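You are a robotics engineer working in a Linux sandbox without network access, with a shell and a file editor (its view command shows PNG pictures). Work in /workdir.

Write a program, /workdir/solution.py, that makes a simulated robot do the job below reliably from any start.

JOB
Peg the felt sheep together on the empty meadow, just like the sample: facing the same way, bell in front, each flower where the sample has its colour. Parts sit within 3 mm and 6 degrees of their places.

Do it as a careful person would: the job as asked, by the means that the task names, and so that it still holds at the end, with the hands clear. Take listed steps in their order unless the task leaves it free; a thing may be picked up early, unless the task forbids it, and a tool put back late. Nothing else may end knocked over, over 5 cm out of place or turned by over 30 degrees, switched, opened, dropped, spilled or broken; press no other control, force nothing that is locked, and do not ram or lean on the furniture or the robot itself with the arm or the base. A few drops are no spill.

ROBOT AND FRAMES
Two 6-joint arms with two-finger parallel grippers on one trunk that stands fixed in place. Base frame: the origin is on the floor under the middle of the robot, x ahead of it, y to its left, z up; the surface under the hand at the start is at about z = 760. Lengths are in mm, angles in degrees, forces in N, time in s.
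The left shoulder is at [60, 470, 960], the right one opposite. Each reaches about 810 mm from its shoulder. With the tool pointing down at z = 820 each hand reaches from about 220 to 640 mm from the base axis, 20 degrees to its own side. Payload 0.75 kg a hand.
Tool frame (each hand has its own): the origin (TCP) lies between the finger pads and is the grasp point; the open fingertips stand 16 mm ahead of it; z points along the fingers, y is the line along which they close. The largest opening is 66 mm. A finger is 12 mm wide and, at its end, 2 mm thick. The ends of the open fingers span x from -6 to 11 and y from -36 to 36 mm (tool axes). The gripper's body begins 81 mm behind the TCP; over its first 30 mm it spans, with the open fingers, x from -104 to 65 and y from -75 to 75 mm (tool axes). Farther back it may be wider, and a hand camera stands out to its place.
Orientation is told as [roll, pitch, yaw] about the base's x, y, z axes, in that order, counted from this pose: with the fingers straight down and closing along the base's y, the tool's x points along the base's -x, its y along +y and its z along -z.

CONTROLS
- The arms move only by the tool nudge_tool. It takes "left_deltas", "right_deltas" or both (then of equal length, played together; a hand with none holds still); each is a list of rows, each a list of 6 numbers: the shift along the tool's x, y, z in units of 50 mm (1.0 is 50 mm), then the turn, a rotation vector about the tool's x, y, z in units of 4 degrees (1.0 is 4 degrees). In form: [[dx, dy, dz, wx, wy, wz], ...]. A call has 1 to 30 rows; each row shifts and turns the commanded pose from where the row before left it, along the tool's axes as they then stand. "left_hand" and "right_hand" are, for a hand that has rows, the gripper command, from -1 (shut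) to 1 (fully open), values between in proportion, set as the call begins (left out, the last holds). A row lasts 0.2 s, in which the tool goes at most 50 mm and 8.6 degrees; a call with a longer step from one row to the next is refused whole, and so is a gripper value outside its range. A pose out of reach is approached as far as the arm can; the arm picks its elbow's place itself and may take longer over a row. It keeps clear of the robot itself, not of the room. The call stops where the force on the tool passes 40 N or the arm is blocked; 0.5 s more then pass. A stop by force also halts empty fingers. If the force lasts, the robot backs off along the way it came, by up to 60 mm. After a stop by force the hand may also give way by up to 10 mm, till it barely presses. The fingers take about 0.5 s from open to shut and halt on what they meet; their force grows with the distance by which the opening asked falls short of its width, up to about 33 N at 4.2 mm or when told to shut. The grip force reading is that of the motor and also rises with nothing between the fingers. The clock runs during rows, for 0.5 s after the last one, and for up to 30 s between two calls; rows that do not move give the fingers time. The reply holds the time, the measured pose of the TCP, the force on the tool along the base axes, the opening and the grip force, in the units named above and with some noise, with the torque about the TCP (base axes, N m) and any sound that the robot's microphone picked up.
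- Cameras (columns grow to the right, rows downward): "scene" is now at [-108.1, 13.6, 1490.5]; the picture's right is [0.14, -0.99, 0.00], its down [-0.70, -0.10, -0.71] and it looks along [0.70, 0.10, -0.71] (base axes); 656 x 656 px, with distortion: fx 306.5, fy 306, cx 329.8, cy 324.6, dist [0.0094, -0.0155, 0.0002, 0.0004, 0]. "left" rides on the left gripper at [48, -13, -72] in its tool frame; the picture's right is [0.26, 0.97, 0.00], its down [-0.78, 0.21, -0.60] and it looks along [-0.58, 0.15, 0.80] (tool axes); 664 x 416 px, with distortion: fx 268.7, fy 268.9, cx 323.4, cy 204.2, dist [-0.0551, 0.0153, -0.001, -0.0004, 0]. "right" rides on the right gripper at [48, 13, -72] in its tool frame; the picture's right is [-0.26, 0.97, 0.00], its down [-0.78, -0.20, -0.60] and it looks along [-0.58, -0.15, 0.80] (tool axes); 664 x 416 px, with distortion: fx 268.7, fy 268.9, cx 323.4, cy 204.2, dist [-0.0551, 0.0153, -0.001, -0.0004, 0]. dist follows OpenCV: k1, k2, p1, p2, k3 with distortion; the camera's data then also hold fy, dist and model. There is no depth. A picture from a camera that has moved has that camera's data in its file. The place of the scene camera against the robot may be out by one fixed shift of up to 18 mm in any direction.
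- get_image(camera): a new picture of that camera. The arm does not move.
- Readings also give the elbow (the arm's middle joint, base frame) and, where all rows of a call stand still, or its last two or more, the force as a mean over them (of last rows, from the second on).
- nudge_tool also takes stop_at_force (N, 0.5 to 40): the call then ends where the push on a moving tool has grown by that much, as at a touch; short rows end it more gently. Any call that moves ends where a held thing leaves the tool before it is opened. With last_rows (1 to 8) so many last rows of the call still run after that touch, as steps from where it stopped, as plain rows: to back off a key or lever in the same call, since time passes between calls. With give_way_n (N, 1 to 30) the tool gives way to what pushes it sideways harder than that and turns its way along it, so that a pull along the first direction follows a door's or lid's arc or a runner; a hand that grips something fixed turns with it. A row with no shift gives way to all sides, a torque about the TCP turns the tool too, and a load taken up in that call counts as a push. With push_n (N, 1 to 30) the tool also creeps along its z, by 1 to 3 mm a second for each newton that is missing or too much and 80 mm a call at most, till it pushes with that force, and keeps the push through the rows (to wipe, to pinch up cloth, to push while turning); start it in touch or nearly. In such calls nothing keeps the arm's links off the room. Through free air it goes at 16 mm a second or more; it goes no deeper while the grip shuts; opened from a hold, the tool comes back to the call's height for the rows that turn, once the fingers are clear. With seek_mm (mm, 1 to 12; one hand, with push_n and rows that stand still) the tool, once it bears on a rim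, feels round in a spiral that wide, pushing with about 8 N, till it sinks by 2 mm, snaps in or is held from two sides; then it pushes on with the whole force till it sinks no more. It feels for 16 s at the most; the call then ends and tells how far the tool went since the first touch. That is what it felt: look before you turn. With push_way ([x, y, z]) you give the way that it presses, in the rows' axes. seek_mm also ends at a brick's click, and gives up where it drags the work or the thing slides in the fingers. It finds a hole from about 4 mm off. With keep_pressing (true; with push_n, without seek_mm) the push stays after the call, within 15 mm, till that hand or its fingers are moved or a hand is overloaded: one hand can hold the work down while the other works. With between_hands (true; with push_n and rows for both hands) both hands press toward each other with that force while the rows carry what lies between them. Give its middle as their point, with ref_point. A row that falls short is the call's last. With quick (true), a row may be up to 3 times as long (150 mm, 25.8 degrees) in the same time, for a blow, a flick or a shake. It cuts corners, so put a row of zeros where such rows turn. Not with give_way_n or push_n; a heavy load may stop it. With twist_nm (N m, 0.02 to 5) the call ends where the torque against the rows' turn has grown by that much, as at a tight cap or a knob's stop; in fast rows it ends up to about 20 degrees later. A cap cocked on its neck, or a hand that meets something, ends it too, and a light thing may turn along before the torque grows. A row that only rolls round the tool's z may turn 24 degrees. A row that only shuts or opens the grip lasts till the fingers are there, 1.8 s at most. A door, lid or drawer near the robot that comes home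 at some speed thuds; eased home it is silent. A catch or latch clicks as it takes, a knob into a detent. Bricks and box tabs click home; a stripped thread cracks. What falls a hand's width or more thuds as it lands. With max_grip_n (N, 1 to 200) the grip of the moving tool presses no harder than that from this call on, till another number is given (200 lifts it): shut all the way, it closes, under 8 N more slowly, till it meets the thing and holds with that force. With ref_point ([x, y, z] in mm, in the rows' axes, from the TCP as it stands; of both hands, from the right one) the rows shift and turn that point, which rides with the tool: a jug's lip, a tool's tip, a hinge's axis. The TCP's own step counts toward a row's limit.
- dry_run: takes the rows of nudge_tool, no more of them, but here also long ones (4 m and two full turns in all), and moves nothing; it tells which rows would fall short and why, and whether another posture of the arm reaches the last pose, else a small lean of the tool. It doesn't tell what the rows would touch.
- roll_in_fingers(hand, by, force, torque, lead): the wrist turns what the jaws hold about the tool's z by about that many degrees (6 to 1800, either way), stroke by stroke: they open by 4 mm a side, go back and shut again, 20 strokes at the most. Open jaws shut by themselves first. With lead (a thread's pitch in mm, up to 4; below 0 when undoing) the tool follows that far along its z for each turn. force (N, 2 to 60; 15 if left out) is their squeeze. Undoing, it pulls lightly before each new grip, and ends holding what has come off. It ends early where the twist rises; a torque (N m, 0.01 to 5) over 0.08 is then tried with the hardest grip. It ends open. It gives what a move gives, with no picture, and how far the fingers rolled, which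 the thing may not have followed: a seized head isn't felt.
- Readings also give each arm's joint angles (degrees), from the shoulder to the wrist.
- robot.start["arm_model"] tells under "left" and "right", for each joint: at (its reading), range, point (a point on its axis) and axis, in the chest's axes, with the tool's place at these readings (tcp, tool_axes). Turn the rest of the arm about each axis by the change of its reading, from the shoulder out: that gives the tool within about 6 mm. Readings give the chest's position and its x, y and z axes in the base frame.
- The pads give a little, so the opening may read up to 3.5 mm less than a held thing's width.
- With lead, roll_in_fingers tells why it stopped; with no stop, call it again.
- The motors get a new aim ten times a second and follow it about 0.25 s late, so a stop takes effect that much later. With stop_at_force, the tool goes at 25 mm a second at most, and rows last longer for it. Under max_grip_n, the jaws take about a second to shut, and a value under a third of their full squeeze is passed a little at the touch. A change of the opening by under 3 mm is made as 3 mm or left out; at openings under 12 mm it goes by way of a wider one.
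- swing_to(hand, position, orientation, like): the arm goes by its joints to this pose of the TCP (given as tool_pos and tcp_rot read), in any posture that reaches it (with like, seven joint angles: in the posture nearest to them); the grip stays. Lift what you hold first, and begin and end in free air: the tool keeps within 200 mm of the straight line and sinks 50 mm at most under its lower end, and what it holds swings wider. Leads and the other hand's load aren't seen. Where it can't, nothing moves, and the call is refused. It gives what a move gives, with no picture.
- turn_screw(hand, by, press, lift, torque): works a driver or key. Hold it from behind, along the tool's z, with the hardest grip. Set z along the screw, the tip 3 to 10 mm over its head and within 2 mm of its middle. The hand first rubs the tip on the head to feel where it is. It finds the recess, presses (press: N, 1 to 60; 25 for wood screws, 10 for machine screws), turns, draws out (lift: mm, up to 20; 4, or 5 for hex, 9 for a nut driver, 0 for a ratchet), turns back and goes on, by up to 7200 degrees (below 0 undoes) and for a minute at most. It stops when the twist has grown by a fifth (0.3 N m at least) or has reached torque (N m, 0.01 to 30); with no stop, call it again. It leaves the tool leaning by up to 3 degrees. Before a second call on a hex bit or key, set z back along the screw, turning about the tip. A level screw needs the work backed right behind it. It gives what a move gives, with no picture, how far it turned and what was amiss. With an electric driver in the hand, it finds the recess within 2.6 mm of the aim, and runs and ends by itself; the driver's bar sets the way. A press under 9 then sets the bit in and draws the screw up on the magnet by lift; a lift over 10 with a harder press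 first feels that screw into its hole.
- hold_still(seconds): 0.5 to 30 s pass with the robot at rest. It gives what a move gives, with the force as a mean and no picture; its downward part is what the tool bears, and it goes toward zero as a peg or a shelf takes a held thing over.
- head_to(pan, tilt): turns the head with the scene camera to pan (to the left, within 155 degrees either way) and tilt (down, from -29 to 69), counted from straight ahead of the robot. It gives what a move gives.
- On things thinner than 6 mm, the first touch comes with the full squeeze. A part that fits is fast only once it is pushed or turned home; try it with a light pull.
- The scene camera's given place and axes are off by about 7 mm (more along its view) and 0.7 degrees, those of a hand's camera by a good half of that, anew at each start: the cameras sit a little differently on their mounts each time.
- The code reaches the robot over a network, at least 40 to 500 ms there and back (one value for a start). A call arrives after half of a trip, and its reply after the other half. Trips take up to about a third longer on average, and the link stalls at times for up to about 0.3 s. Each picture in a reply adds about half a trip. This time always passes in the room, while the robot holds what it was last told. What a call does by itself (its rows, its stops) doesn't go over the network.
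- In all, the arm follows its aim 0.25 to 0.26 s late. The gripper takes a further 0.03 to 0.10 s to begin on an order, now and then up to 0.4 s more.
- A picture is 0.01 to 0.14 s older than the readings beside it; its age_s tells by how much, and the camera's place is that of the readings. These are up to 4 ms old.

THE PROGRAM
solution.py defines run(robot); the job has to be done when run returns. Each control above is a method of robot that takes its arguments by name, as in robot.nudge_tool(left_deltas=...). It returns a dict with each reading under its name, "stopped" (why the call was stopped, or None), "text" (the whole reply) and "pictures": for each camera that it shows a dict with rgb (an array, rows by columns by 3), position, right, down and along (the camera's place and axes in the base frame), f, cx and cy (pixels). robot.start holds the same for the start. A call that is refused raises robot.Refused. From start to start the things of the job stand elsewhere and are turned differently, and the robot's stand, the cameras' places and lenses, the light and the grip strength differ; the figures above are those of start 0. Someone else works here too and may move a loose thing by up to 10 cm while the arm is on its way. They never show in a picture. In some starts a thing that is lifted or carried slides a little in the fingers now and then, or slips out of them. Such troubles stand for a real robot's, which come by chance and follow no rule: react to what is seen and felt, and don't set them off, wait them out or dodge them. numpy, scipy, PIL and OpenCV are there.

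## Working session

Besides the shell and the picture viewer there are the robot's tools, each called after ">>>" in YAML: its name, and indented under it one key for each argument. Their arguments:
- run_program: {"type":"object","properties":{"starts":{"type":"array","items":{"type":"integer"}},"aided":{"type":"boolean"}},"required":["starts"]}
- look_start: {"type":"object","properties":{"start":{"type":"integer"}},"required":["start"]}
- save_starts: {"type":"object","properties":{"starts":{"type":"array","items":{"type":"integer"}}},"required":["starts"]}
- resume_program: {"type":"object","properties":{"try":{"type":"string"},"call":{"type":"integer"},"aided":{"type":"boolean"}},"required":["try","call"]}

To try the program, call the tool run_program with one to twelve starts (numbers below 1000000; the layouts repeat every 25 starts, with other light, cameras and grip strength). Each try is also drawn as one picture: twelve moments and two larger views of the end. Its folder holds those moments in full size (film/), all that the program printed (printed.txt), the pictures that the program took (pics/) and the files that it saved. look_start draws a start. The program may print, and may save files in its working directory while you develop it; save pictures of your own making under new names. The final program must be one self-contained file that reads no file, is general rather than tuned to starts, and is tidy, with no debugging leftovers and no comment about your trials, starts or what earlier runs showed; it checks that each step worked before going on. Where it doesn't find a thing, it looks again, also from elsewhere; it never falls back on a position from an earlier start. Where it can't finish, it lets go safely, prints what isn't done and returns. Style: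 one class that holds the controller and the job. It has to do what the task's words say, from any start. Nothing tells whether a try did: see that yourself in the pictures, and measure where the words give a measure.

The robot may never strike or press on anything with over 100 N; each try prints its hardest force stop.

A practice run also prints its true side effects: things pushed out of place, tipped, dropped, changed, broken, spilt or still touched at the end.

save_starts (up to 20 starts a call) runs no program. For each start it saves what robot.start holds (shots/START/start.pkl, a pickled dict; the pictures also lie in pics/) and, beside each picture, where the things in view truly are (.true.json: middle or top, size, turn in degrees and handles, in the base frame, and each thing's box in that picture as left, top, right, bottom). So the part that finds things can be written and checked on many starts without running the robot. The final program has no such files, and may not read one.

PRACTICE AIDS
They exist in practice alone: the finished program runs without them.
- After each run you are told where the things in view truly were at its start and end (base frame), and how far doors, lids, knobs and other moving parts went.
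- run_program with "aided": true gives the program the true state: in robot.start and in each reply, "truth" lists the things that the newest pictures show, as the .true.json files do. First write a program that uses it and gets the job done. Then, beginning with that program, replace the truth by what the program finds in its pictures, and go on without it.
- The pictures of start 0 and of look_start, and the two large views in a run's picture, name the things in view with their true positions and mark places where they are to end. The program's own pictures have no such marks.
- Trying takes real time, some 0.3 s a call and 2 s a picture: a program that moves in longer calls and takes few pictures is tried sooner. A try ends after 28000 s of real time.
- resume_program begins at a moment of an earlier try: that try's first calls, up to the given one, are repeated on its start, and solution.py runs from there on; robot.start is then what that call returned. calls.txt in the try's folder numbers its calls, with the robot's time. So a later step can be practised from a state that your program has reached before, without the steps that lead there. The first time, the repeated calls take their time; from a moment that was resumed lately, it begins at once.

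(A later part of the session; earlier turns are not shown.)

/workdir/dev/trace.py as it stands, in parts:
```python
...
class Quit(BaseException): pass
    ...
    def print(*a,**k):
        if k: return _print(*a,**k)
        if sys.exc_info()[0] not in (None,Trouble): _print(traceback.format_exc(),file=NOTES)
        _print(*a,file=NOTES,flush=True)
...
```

```bash
cd /workdir; cat src/c_vision.py; cat src/*.py > /tmp/all.py; python3 - <<'E'
import ast,re,collections
s=open('/tmp/all.py').read();t=ast.parse(s)
defs=[n.name for n in ast.walk(t) if isinstance(n,(ast.FunctionDef,ast.ClassDef))]
defs+=[x.id for n in t.body if isinstance(n,ast.Assign) for tg in n.targets for x in ast.walk(tg) if isinstance(x,ast.Name)]
defs+=[a.asname or a.name for n in t.body if isinstance(n,(ast.Import,ast.ImportFrom)) for a in n.names]
use=collections.Counter([n.id for n in ast.walk(t) if isinstance(n,ast.Name) and isinstance(n.ctx,ast.Load)]+[n.attr for n in ast.walk(t) if isinstance(n,ast.Attribute) and isinstance(n.ctx,ast.Load)])
print('unused',[d for d in defs if not use[d]])
print('attrs never read',{n.attr for n in ast.walk(t) if isinstance(n,ast.Attribute) and isinstance(n.ctx,ast.Store) and not use[n.attr]}|{k.arg for n in ast.walk(t) if isinstance(n,ast.Call) and getattr(n.func,'id','') in('Record','Thing') for k in n.keywords if not use[k.arg]})
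for f in ast.walk(t):
    if isinstance(f,ast.FunctionDef):
        st={n.id for n in ast.walk(f) if isinstance(n,ast.Name) and isinstance(n.ctx,ast.Store)}|{a.arg for a in f.args.args}
        ld={n.id for n in ast.walk(f) if isinstance(n,ast.Name) and isinstance(n.ctx,ast.Load)}
        if st-ld-{'_','self'}: print(f.name,st-ld)
print(collections.Counter(len(l) for l in s.split('\n') if len(l)>120))
E
```

```text
# ---------------------------------------------------------------- pictures

def given_camera(picture):
    pose = shift(*picture["position"])
    pose[:3, :3] = Rotation.from_matrix(np.c_[picture["right"], picture["down"], picture["along"]]).as_matrix()
    return pose


def tint_of(picture):
    """The gains that undo a camera's colour cast, from a picture that mostly shows the table."""
    view = make_view(picture, given_camera(picture))
    pixels = project(view, np.reshape(np.meshgrid(np.arange(250, 650, 10), np.arange(-300, 300, 10), TABLE), (3, -1)).T)
    colours = sample(picture["rgb"], pixels[None])[0] + 1.0
    colours = colours[in_picture(view, pixels) & (colours[:, 1] > 70)]
    return PLAIN_WOOD / np.median(colours / colours[:, 1:2], 0) if len(colours) > 100 else 1.0


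def make_view(picture, pose, tint=1.0):
    """A picture with its camera's pose, colour-balanced on the table's wood."""
    rgb = cv2.GaussianBlur((picture["rgb"] * tint).astype(np.float32), (0, 0), 0.6)
    sample = rgb[::4, ::4].reshape(-1, 3)
    red, green, blue = sample.T + 1
    wood = (red > 70) & (red > 1.05 * green) & (red < 1.45 * green) & (green > 1.05 * blue) & (green < 1.5 * blue)
    if wood.sum() > 200:
        bright = sample[wood][green[wood] >= np.percentile(green[wood], 40)]
        rgb *= WOOD_COLOUR / np.median(bright, 0)
    lens = np.array([[picture["f"], 0, picture["cx"]], [0, picture.get("fy", picture["f"]), picture["cy"]], [0, 0, 1]])
    return Record(rgb=rgb, pose=pose, lens=lens, dist=np.array(picture.get("dist", np.zeros(5)), float),
                  size=np.array(rgb.shape[1::-1]), maps={}, fingers=[])


def to_pixels(view, local):
    """Pixels of points given in the camera's axes; far outside for what the lens cannot see."""
    x, y = np.moveaxis(local[..., :2] / np.maximum(local[..., 2:], 1.0), -1, 0)
    k1, k2, p1, p2, k3 = view.dist
    r2 = np.minimum(x * x + y * y, 2.5)
    gain = 1 + r2 * (k1 + r2 * (k2 + r2 * k3))
    bent = np.stack([x * gain + 2 * p1 * x * y + p2 * (r2 + 2 * x * x),
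                     y * gain + 2 * p2 * x * y + p1 * (r2 + 2 * y * y)], -1)
    return bent * view.lens[[0, 1], [0, 1]] + view.lens[:2, 2]


def project(view, points):
    return to_pixels(view, carry(inv(view.pose), points))


def rays(view, pixels):
    flat = cv2.undistortPointsIter(np.asarray(pixels, float).reshape(-1, 1, 2), view.lens, view.dist,
                                   None, None, (3, 20, 1e-6)).reshape(-1, 2)
    ways = np.c_[flat, np.ones(len(flat))] @ view.pose[:3, :3].T
    return ways / norm(ways)[:, None]


def on_level(view, pixels, height):
    """Where the rays through these pixels meet a level plane."""
    ways, eye = rays(view, pixels), view.pose[:3, 3]
    return eye + ways * ((height - eye[2]) / np.minimum(ways[:, 2], -1e-3))[:, None]


def in_picture(view, pixels, margin=0.0):
    return np.all((pixels >= margin) & (pixels <= view.size - 1 - margin), -1)


def sample(image, pixels):
    pixels = pixels.astype(np.float32)
    return cv2.remap(image, pixels[..., 0], pixels[..., 1], cv2.INTER_LINEAR, borderMode=cv2.BORDER_REPLICATE)


def stuff_map(view, stuff):
    """How much each pixel looks like this stuff, from 0 to 255."""
    if stuff not in view.maps:
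        red, green, blue = cv2.split(view.rgb)
        total = red + green + blue + 20
        colours = Record(light=(total - 20) / 3, warm=(red - blue) / total, rosy=(red - green) / total,
                         lime=(green - blue) / total)
        view.maps[stuff] = np.round(255 * LOOKS[stuff](colours)).astype(np.uint8)
    return view.maps[stuff]


def likeness(view, stuff, pixels):
    """How much these pixels look like this stuff, from 0 to 1."""
    return sample(stuff_map(view, stuff), pixels) / np.float32(255)


def dark(light, zero, one):
    return ramp(np.log(light + 5), np.log(zero + 5), np.log(one + 5))


def darker_than_around(light, size):
    around = cv2.morphologyEx(light, cv2.MORPH_CLOSE, np.ones((size, size), np.uint8))
    return (light + 4) / (around + 4)


PLAIN_WOOD, WOOD_COLOUR = np.array([1.19, 1.0, 0.82]), np.array([200.0, 160.0, 130.0], np.float32)
LOOKS = {
    "finger": lambda c: dark(c.light, 150, 45),
    "black": lambda c: dark(c.light, 170, 35) * ramp(np.hypot(c.rosy - 0.04, c.lime - 0.03), 0.16, 0.05),
    "wool": lambda c: ramp(c.light, 50, 130) * ramp(np.abs(c.warm - 0.02), 0.15, 0.04) * ramp(np.abs(c.rosy - 0.02), 0.11, 0.05),
    "white": lambda c: dark(c.light, 50, 150) * ramp(np.hypot(c.rosy - 0.03, c.lime - 0.03), 0.13, 0.04),
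    "grass": lambda c: ramp(c.rosy, 0.0, -0.1) * ramp(c.lime, 0.05, 0.12) * ramp(c.light, 30, 60),
    "not grass": lambda c: 1 - LOOKS["grass"](c),
    "red": lambda c: ramp(c.rosy, 0.16, 0.3) * ramp(np.abs(c.lime), 0.13, 0.08),
    "gold": lambda c: ramp(c.lime, 0.1, 0.19) * ramp(c.rosy, -0.02, 0.03),
    "peg": lambda c: ramp(c.lime, 0.05, 0.105) * ramp(c.rosy, 0.02, 0.06) * ramp(c.light, 20, 40),
    "skin": lambda c: ramp(c.rosy - 1.5 * c.lime, 0.02, 0.09) * ramp(c.light, 60, 110) * ramp(c.rosy, 0.26, 0.2) * ramp(c.warm, 0.0, 0.04),
    "pit": lambda c: ramp(darker_than_around(c.light, 25), 0.85, 0.35),
    "stem": lambda c: dark(c.light, 130, 35) * ramp(c.rosy, 0.03, -0.04) * ramp(c.lime, 0.0, 0.06),
    "yellow": lambda c: ramp(c.lime, 0.14, 0.26) * ramp(c.rosy, 0.19, 0.13) * ramp(c.rosy, -0.06, -0.02),
    "orange": lambda c: ramp(c.lime, 0.09, 0.14) * ramp(c.rosy, 0.16, 0.23),
    "pink": lambda c: ramp(c.lime, 0.01, -0.05) * ramp(c.rosy, 0.1, 0.17),
    "blue": lambda c: ramp(c.warm, -0.04, -0.17) * ramp(c.light, 30, 55),
}


# ---------------------------------------------------------------- fitting shapes to pictures

LEVEL_DOUBT, USUAL_DOUBT, FALLEN_DOUBT = (5, 5, 0.01, 0.01, 0.01, 8), (5, 5, 1.5, 2, 2, 12), (5, 5, 4, 12, 12, 12)
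FOCUS_WIDTH = 20.0


def hit_depths(eye, ways, pose, piece):
    """How far each ray goes before it enters a convex piece; infinite where it misses."""
    eye, ways = carry(inv(pose), eye), ways @ pose[:3, :3]
    depths = np.full(len(ways), np.inf)
    ahead = ways @ (piece.centre - eye)
    near = np.flatnonzero(np.sum((piece.centre - eye) ** 2) - ahead ** 2 < piece.radius ** 2)
    if len(near):
        slope = ways[near] @ piece.planes[:, :3].T
        cross = -(piece.planes[:, :3] @ eye + piece.planes[:, 3]) / np.where(np.abs(slope) < 1e-9, 1e-9, slope)
        enter = np.where(slope < 0, cross, 0.0).max(1)
        leave = np.where(slope >= 0, cross, np.inf).min(1)
        depths[near] = np.where(enter < leave, enter, np.inf)
    return depths


def hidden(eye, points, scene):
    """Which of these points something in the scene hides from the eye."""
    depth = norm(points - eye)
    ways = (points - eye) / depth[:, None]
    result = np.zeros(len(points), bool)
    for thing in scene:
        for piece in thing.shape:
            if piece.solid:
                result |= hit_depths(eye, ways, thing.pose, piece) < depth - 1.5
    return result


def outline(view, thing, scene, spacing=2.5):
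    """Points on the outlines of a thing's pieces which nothing in the scene hides."""
    eye = view.pose[:3, 3]
    found = []
    for index, piece in enumerate(thing.shape):
        points = carry(thing.pose, piece.points)
        local = carry(inv(view.pose), points)
        if piece.stuff is None or local[:, 2].min() < 15:
            continue
        if piece.facing is not None and angle_between(thing.pose[:3, :3] @ piece.facing, eye - points[0]) > 76:
            continue
        pixels = to_pixels(view, local)
        ring = cv2.convexHull(pixels.astype(np.float32), returnPoints=False)[:, 0]
        side = np.roll(pixels[ring], -1, 0) - pixels[ring]
        ends = np.cumsum(norm(side))
        count = int(np.clip(ends[-1] / spacing, 10, 120))
        at = (np.arange(count) + 0.5) * ends[-1] / count
        k = np.searchsorted(ends, at)
        share = ((ends[k] - at) / norm(side)[k])[:, None]
        normals = side[k, ::-1] * [1, -1] / norm(side)[k, None]
        width = np.ptp(pixels[ring] @ normals.T, axis=0)
        found.append(np.c_[points[ring[k]] * share + points[np.roll(ring, -1)[k]] * (1 - share),
                           normals, width, np.full(count, index)])
    found = np.concatenate(found + [np.zeros((0, 7))])
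    pixels = project(view, found[:, :3])
    keep = in_picture(view, pixels, 4) & (found[:, 2] > thing.floor)
    found, pixels = found[keep], pixels[keep]
    points, normals, owner = found[:, :3], found[:, 3:5], found[:, 6].astype(int)
    stuff = np.array([piece.stuff or "" for piece in thing.shape])[owner]
    keep = np.ones(len(points), bool)
    if len(points):
        ways = rays(view, np.r_[pixels - normals, pixels + 2 * normals])
        depth = np.tile(norm(points - eye), 2)
        behind, beyond = np.full(len(points), np.inf), np.full(len(points), "", object)
        for other in scene:
            for index, piece in enumerate(other.shape):
                if piece.solid:
                    hits = hit_depths(eye, ways, other.pose, piece)
                    if other is thing:
                        hits[np.tile(owner == index, 2)] = np.inf
                        hits[np.tile([p.facing is not None and p.on == index for p in thing.shape], 1)[
                            np.tile(owner, 2)]] = np.inf
                    keep &= ~np.any((hits < depth - 1.5).reshape(2, -1), 0)
                    closer = hits[len(points):] < behind
                    behind[closer], beyond[closer] = hits[len(points):][closer], piece.like
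        keep &= beyond != stuff
    return Record(points=points[keep], pixels=pixels[keep], normals=normals[keep], width=found[keep, 5],
                  owner=owner[keep], stuff=stuff[keep])


def find_edges(view, line, search):
    """For each outline point: how far out the picture's edge lies, and how clear it is.

    Wool takes on the colour of what is round it, so any change of colour may be its edge."""
    steps = np.arange(-search - 4, search + 4.01, 0.5)
    spots = line.pixels[:, None] + steps[None, :, None] * line.normals[:, None]
    alike = np.zeros(spots.shape[:2])
    for stuff in set(line.stuff):
        alike[line.stuff == stuff] = likeness(view, stuff, spots[line.stuff == stuff])
    colours, at = sample(view.rgb, spots), np.arange(8, len(steps) - 8)
    clear, contrast = (sum(values[:, at - k] - values[:, at + k] for k in range(1, 6)) / 5 for values in (alike, colours))
    woolly = line.stuff == "wool"
    clear[woolly] = np.maximum(clear[woolly], 0.3 * ramp(norm(contrast[woolly]), 15, 80))
    best = np.argmax(clear * (1 - 0.4 * (steps[at] / search) ** 2), 1)
    rows = np.arange(len(best))
    colours = colours[rows[:, None], at[best, None] + np.arange(-5, 6)]
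    inner, outer = colours[:, :2].mean(1), colours[:, -2:].mean(1)
    inside = np.einsum("nkc,nc->nk", colours - outer[:, None], inner - outer) / (
        np.sum((inner - outer) ** 2, 1)[:, None] + 1)
    offset = steps[at[best]] + 0.5 * np.clip(inside, -0.1, 1.1).sum(1) - 2.75
    return offset, ramp(clear[rows, best], 0.08, 0.3) * ramp(norm(inner - outer), 8, 25)


def motion_rows(view, line, frame):
    """How far the outline points move outward in the picture per mm and degree of this frame."""
    local = carry(inv(view.pose), line.points)
    pull = np.c_[line.normals, -np.sum(line.normals * local[:, :2], 1) / local[:, 2]]
    pull = pull * (view.lens[0, 0] / local[:, 2:]) @ view.pose[:3, :3].T @ frame[:3, :3]
    return np.c_[pull, np.radians(np.cross(carry(inv(frame), line.points), pull))]


def fit(views, things, others=(), searches=(8, 4, 2.5, 2), rig=None, focus=None):
    """Move the things, each within its doubt, till their outlines lie on the pictures' edges.

    A rig moves the views too: it has a doubt for each of its numbers, and gives the views' poses from them.
    With a focus, outlines count the less, the farther from that point they are.
    Each thing is left with its count of outline points and its match: the share of them that was found."""
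    doubts = np.concatenate([thing.doubt for thing in things] + ([rig.doubt] if rig else []))
    begin = [thing.pose for thing in things]
    pivots = [thing.pose @ thing.pivot for thing in things]
    state, own = np.zeros(len(doubts)), 6 * len(things)
    if rig:
        nudged = [rig.poses(0.01 * step) for step in np.eye(len(rig.doubt))]
        levers = [np.array([untwist(inv(pose) @ moved[v]) for moved in nudged]).T / 0.01
                  for v, pose in enumerate(rig.poses(state[own:]))]
    for search in searches:
        rows, notes = [np.zeros((0, len(state)))], [np.zeros((0, 4))]
        for v, view in enumerate(views):
            scene = list(things) + list(others) + list(view.fingers)
            for t, thing in enumerate(things):
                line = outline(view, thing, scene)
                if len(line.points):
                    block = np.zeros((len(line.points), len(state)))
                    block[:, 6 * t:6 * t + 6] = motion_rows(view, line, pivots[t] @ twist(state[6 * t:6 * t + 6]))
                    if rig:
                        block[:, own:] = -motion_rows(view, line, view.pose) @ levers[v]
                    nearness = ramp(norm(line.points - view.pose[:3, 3]), 160, 70)
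                    trust = np.array([piece.trust for piece in thing.shape])[line.owner] ** (1 + nearness)
                    if focus is not None:
                        trust /= 1 + (norm(line.points - focus) / FOCUS_WIDTH) ** 2
                    rows.append(block)
                    notes.append(np.stack([*find_edges(view, line, search), trust, np.full(len(block), t)], 1))
        rows = np.concatenate(rows)
        offsets, clear, trust, owners = np.concatenate(notes).T
        step = np.zeros(len(state))
        for slack in np.geomspace(search, max(search / 4, 0.7), 5):
            weight = clear * trust / (1 + ((offsets - rows @ step) / slack) ** 2 * np.minimum(trust, 1)) ** 2
            normal = rows.T @ (rows * weight[:, None]) + np.diag(doubts ** -2.0)
            step = np.linalg.solve(normal, rows.T @ (weight * offsets) - state / doubts ** 2)
        state += step
        for t, thing in enumerate(things):
            thing.pose = pivots[t] @ twist(state[6 * t:6 * t + 6]) @ inv(pivots[t]) @ begin[t]
        if rig:
            rig.state = state[own:]
            for view, pose in zip(views, rig.poses(rig.state)):
                view.pose = pose
    found = np.minimum(2 * clear, 1) * (np.abs(offsets - rows @ step) * np.sqrt(np.minimum(trust, 1)) < 1.3)
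    for t, thing in enumerate(things):
        thing.count = int(np.sum(owners == t))
        thing.match = float(found[owners == t].sum() / max(thing.count, 1))


def loose_rig(views, centre, doubt):
    """A rig in which each view but the first may shift, and turn about a centre."""
    begin = [view.pose for view in views]
    return Record(doubt=np.tile(doubt, len(views) - 1), poses=lambda state: begin[:1] + [
        shift(*centre) @ twist(six) @ shift(*-centre) @ pose for six, pose in zip(state.reshape(-1, 6), begin[1:])])


def track(views, shape, pose, centre, scene):
    """The shape fitted, with its own views: closely and widely from this pose and, if that matches poorly, from beside it."""
    def attempt(step, searches):
        thing = place(shape, shift(*step) @ pose, (4, 4, 3, 1, 1, 2))
        thing.pivot, thing.views = shift(*carry(inv(pose), centre)), [Record(**vars(view)) for view in views]
        fit(thing.views, [thing], scene, searches, loose_rig(thing.views, centre, (3, 3, 3, 0.4, 0.4, 0.4)))
        return thing

    first = max((attempt(np.zeros(3), searches) for searches in ((14, 8, 4), (6, 4, 4))), key=lambda thing: thing.match)
    others = [attempt(step, (14, 8, 4)) for step in ring(9, count=6) if first.match < 0.7]
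    return max([first] + others, key=lambda thing: thing.match + 0.1 * (thing is first))


def slide(view, thing, scene, reach):
    """The shift in the picture, up to reach pixels, that best puts a thing's outline on its edges, and its score."""
    line = outline(view, thing, scene)
    if len(line.points) < 8:
        return np.zeros(2), 0.0
    steps = np.arange(-reach, reach + 0.1, 1.0 if reach < 12 else 1.5)
    shifts = np.stack(np.meshgrid(steps, steps), -1).reshape(-1, 2)
    weight = np.sqrt([thing.shape[index].trust for index in line.owner])
    across = line.normals * np.clip(line.width / 3, 0.8, 1.8)[:, None]
    score = np.zeros(len(shifts))
    for stuff in set(line.stuff):
        mine = line.stuff == stuff
        inner, outer = (likeness(view, stuff, (line.pixels + way * across)[mine] + shifts[:, None]) for way in (-1, 1))
        score += (inner - outer) @ weight[mine] / (weight.sum() + 10)
    best = np.argmax(score * (1 - 0.25 * (norm(shifts) / reach) ** 2))
    return shifts[best], score[best]


def search(view, thing, poses, reach, scene=()):
    """Try a thing at these poses, each slid level by up to reach mm; the slid poses with their scores."""
    tried = []
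    for pose in poses:
        trial = place(thing.shape, pose, floor=thing.floor)
        middle = (pose @ thing.pivot)[:3, 3]
        pixels = reach * view.lens[0, 0] / norm(middle - view.pose[:3, 3])
        step, score = slide(view, trial, [trial, *scene, *view.fingers], np.clip(pixels, 2, 40))
        moved = on_level(view, project(view, [middle]) + step, middle[2])[0] - middle
        tried.append(Record(pose=shift(*moved) @ pose, score=score))
    return tried


def green_patches(view):
    """Rough poses of the green patches that may be a meadow, the most like an empty one first."""
    mask = cv2.morphologyEx((stuff_map(view, "grass") > 100).astype(np.uint8), cv2.MORPH_CLOSE, np.ones((3, 3)))
    count, labels = cv2.connectedComponents(mask)
    patches = []
    for label in range(1, count):
        pixels = np.argwhere(labels == label)[:, ::-1]
        if len(pixels) > 40:
            spots = on_level(view, pixels, TABLE + MEADOW_TOP)[:, :2]
            squares, axes = np.linalg.eigh(np.cov(spots.T))
            fill = min(len(pixels) / (cv2.contourArea(cv2.convexHull(pixels)) + 1), 1)
            middle = spots.mean(0)
            if 120 < middle[0] < 900 and abs(middle[1]) < 600:
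                patches.append(Record(pose=shift(*middle, TABLE) @ turn("z", heading(axes[:, 1])),
                                      misfit=norm(2 * np.sqrt(np.abs(squares)) - [52, 70]) + 60 * (1 - fill)))
    return sorted(patches, key=lambda patch: patch.misfit)


def unblocked(view):
    """A map of the pixels that the robot does not cover."""
    if "unblocked" not in view.maps:
        grid = np.stack(np.meshgrid(np.arange(4, view.size[0], 8), np.arange(4, view.size[1], 8)), -1)
        ways, eye = rays(view, grid), view.pose[:3, 3]
        free = ~hidden(eye, eye + 900 * ways, view.fingers).reshape(grid.shape[:2])
        view.maps["unblocked"] = cv2.resize(cv2.erode(free.astype(np.uint8), np.ones((3, 3))), tuple(view.size))
    return view.maps["unblocked"]


def sight(view, points):
    """How well a view shows these points: the more, the nearer they are; zero where it does not."""
    pixels = project(view, points)
    free = sample(unblocked(view), pixels.reshape(-1, pixels.shape[-2], 2)).reshape(pixels.shape[:-1])
    return free * in_picture(view, pixels, 3) * np.minimum(300 / norm(points - view.pose[:3, 3]), 2) ** 2


def vote(views, stuff, points):
    """How well the views agree that this stuff is at each of these points."""
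    votes, weights = 0.0, 0.15
    for view in views:
        weight = sight(view, points)
        votes = votes + weight * np.sqrt(likeness(view, stuff, project(view, points)))
        weights = weights + weight
    return (votes / weights) ** 2


def spots_of(views, stuff, height, radius, credit=lambda spots: 1, step=2.5):
    """Places on a level where the views agree on a blob of this stuff, the clearest first."""
    grid = np.stack(np.broadcast_arrays(np.arange(140, 880, step)[:, None], np.arange(-450, 450, step), height), -1)
    votes = vote(views, stuff, grid)
    blobs = ndimage.gaussian_filter(votes, 0.65 * radius / step) - ndimage.gaussian_filter(votes, 1.8 * radius / step)
    peaks = (blobs == ndimage.maximum_filter(blobs, int(2 * radius / step) | 1)) & (blobs > 0.03)
    return grid[peaks][np.argsort(-blobs[peaks] * credit(grid[peaks]) ** 4)]


def best_views(views, point, scene, count=5):
    """The views that show the place round a point best."""
    points = point + np.r_[np.zeros((1, 3)), ring(18, count=4)]
    worth = [np.mean(sight(view, points) * (1 - 0.9 * hidden(view.pose[:3, 3], points, scene))) for view in views]
    return [views[k] for k in np.argsort(worth)[::-1][:count] if worth[k] > 0.12]


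def rate(views, thing, scene):
    """How well a fitted thing explains the pictures, from 0 to 1."""
    contrast = [slide(view, thing, [thing, *scene, *view.fingers], 1)[1] for view in views]
    return float(np.sqrt(thing.match * max(np.mean(contrast), 0)))


def peg_shown(views, thing, scene):
    """How many more points on the outline of a thing's peg are found in the pictures than are missed."""
    total = 0.0
    for view in views:
        line = outline(view, thing, [thing, *scene, *view.fingers])
        if np.any(line.stuff == "peg"):
            offsets, clear = find_edges(view, line, 2.5)
            total += np.sum((np.minimum(2 * clear, 1) * (np.abs(offsets) < 1.5) - 0.4)[line.stuff == "peg"])
    return total


def aim_peg(views, tuft, poses, scene):
    """Of a tuft's own pose and these others, the one that shows most of its peg; a peg more often points down than up."""
    def worth(thing):
        return peg_shown(views, thing, scene) - 0.04 * angle_between(thing.pose[:3, 2], UP) + 4 * (thing is own)

    own, *others = (place(tuft.shape, pose, (2, 2, 1, 6, 6, 6)) for pose in [tuft.pose, *poses])
    tries = [own] + sorted(others, key=worth)[-8:]
    for thing in tries:
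        fit(views, [thing], scene, (4, 2.5, 2))
    return max(tries, key=worth).pose


def tufts_in_line(view, ball, level):
    """Poses in which a tuft may rest on a level, with its ball seen where this point is."""
    info, poses = KINDS["tuft"], []
    for tilt in info.usual + info.fallen + info.tipping:
        height = carry(resting("tuft", [tilt], ball, level)[0], info.middle)[2]
        poses += resting("tuft", [tilt], on_level(view, project(view, [ball]), height)[0], level, 6)
    return poses


def recognise(views, shape, poses, scene, floor=-np.inf, doubt=USUAL_DOUBT, reach=8):
    """The shape fitted from the likeliest of these poses, with its rating."""
    tries = []
    if views:
        tried = [search(view, place(shape, None, floor=floor), poses, reach, scene) for view in views[:3]]
        for trials in sorted(zip(*tried), key=lambda trials: -sum(trial.score for trial in trials))[:3]:
            thing = place(shape, max(trials, key=lambda trial: trial.score).pose, doubt, floor)
            fit(views, [thing], scene, (7, 4, 2.5, 2))
            thing.rating = rate(views, thing, scene)
            tries.append(thing)
    return max(tries, key=lambda thing: thing.rating, default=Record(rating=0.0))
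unused ['run', '__init__', 'least_squares']
attrs never read {None}
Counter({121: 10, 122: 8, 123: 6, 127: 3, 128: 2, 126: 2, 125: 1, 129: 1, 139: 1, 124: 1})
```

```bash
cd /workdir; awk 'length>120{print FILENAME":"FNR": "$0}' src/*.py
```

```text
src/a_geom.py:94:     return shift(origin.real, origin.imag, TABLE) @ turn("z", np.angle(spin, True)), np.abs(origin + spin * model - seen)
src/b_shapes.py:187:     It shows as a blob of one of the stuffs, looks the same after a turn by the period about its axis (0: any turn) and is
src/b_shapes.py:245:     return Thing(kind=kind, base=base, offset=offset, depth=depth, peck=peck, tip=np.array(tip, float), part=None, tries=0)
src/b_shapes.py:310:     The pads give places of the point on them, the best first: how far from their tips and how far below their middle."""
src/b_shapes.py:313:             for azimuth, lean, (rank, (bite, rise)), spin in itertools.product(azimuths, leans, enumerate(pads), (0, 180))]
src/b_shapes.py:331:         rows += grasps_at((0, 12, 7.8), np.add.outer([0, 180], np.sign(pitch) * np.array([-18, -10, -2, 6, 12])).ravel(),
src/b_shapes.py:338:     return sum((grasps_at(point, (0, 180), width, 2.5, ((bite, 0),), range(0, 180, 10), turn("z", azimuth) @ turn("x", tilt))
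src/b_shapes.py:357:         carry(frame, (7.5, 0, 37.4)), (0,), 8.4, 4.0, ((2.5, 0),), range(-50, 60, 10), frame @ turn("y", 90) @ turn("z", 90))]))
src/c_vision.py:99:     "wool": lambda c: ramp(c.light, 50, 130) * ramp(np.abs(c.warm - 0.02), 0.15, 0.04) * ramp(np.abs(c.rosy - 0.02), 0.11, 0.05),
src/c_vision.py:106:     "skin": lambda c: ramp(c.rosy - 1.5 * c.lime, 0.02, 0.09) * ramp(c.light, 60, 110) * ramp(c.rosy, 0.26, 0.2) * ramp(c.warm, 0.0, 0.04),
src/c_vision.py:209:     clear, contrast = (sum(values[:, at - k] - values[:, at + k] for k in range(1, 6)) / 5 for values in (alike, colours))
src/c_vision.py:289:     """The shape fitted, with its own views: closely and widely from this pose and, if that matches poorly, from beside it."""
src/c_vision.py:411:     """Of a tuft's own pose and these others, the one that shows most of its peg; a peg more often points down than up."""
src/e_motion.py:20: SLANTS = np.array([twist((0, 0, 0, *angles)) for angles in sorted(itertools.product(range(-4, 5, 2), repeat=3), key=norm)])
src/e_motion.py:107:             min(clearance(limb.shape, limb.pose, points, enough), lowest(limb.shape, limb.pose) - TABLE) for limb in limbs))
src/e_motion.py:225:         """Go to a pose through free air; the other arm, if its hand is empty, makes way for that and for work below it."""
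src/f_survey.py:133:                 found = max(found, recognise(best_views(views, spot, []), shape, poses, [], doubt=LEVEL_DOUBT, reach=35),
src/f_survey.py:175:         """See anew how a loose part lies, for it may lie in another way than was thought; forget it if it is not there."""
src/f_survey.py:181:             tries = [self.recognise_part([view], part.kind, resting(part.kind, [tilt], middle, level), doubt=FALLEN_DOUBT,
src/f_survey.py:198:             pose = self.viewpoint(hand, middle + ring(14, z=3, count=6), 140, lambda back: 4 * np.abs(back[:, 2] - 0.8), [part])
src/f_survey.py:209:         """How far a likeness at these points is believed: less far from the meadow, and where the fingers met nothing."""
src/f_survey.py:218:         """The clearest unclaimed spots at which a part of a kind may rest on a level, with its middle so much higher."""
src/f_survey.py:257:                 matches = [(hole, spot) for mine, at, spot in zip(holes, local, spots) for hole in mine if norm(hole - at) < 3]
src/g_plan.py:48:         return self.hold_costs(land, part.pose @ grasps.pose, grasps.width, spare=PICK_SPARE) + self.own_costs(part.kind)
src/g_plan.py:54:             return np.min(self.onward_costs(seat, self.built + others) + GRASPS[seat.kind].cost) + 0.5 * (seat.kind in COLOURS)
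src/g_plan.py:75:         """Free places where a part can be put down on its way: poses on the table or the rack, and seats in the rack."""
src/g_plan.py:107:             values = np.where([rest.steady for rest in rests], (holds + own + np.minimum(onward, costs)).min((1, 2)), hop)
src/h_job.py:10:         return shift(z=max(least_lift, -headroom(relief(self.things), points)[MARGINS.index(10 if held else 5.5)])) @ pose
src/h_job.py:14:         found = recognise([view], part.shape, [part.pose], self.scene_round(part.pose[:3, 3], part), part.floor, doubt, reach)
src/h_job.py:49:         """Bring the open fingers down round a part; for a flat one they sink so much deeper, or onto what it lies on."""
src/h_job.py:158:         """Fit the work, and then a seat's base and the part at it, to new pictures of both hands and to earlier ones."""
src/h_job.py:297:         things = [place(merged(group, group[0].pose), group[0].pose, doubt) for group, doubt in zip(groups, SWAY_DOUBTS)]
src/h_job.py:328:         """Take a part, first one that has strayed near the meadow, and seat it or put it where it can be taken better."""
src/h_job.py:330:         strays = [part for part in parts if norm((part.pose - self.ground.part.pose)[:2, 3]) < (120 if part.upset else 80)]
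src/h_job.py:364:             self.put_down(hand, self.best_rest(hand, self.detours(part, self.onward_costs(seat, self.things)), 2 * REST_SPARE))
```

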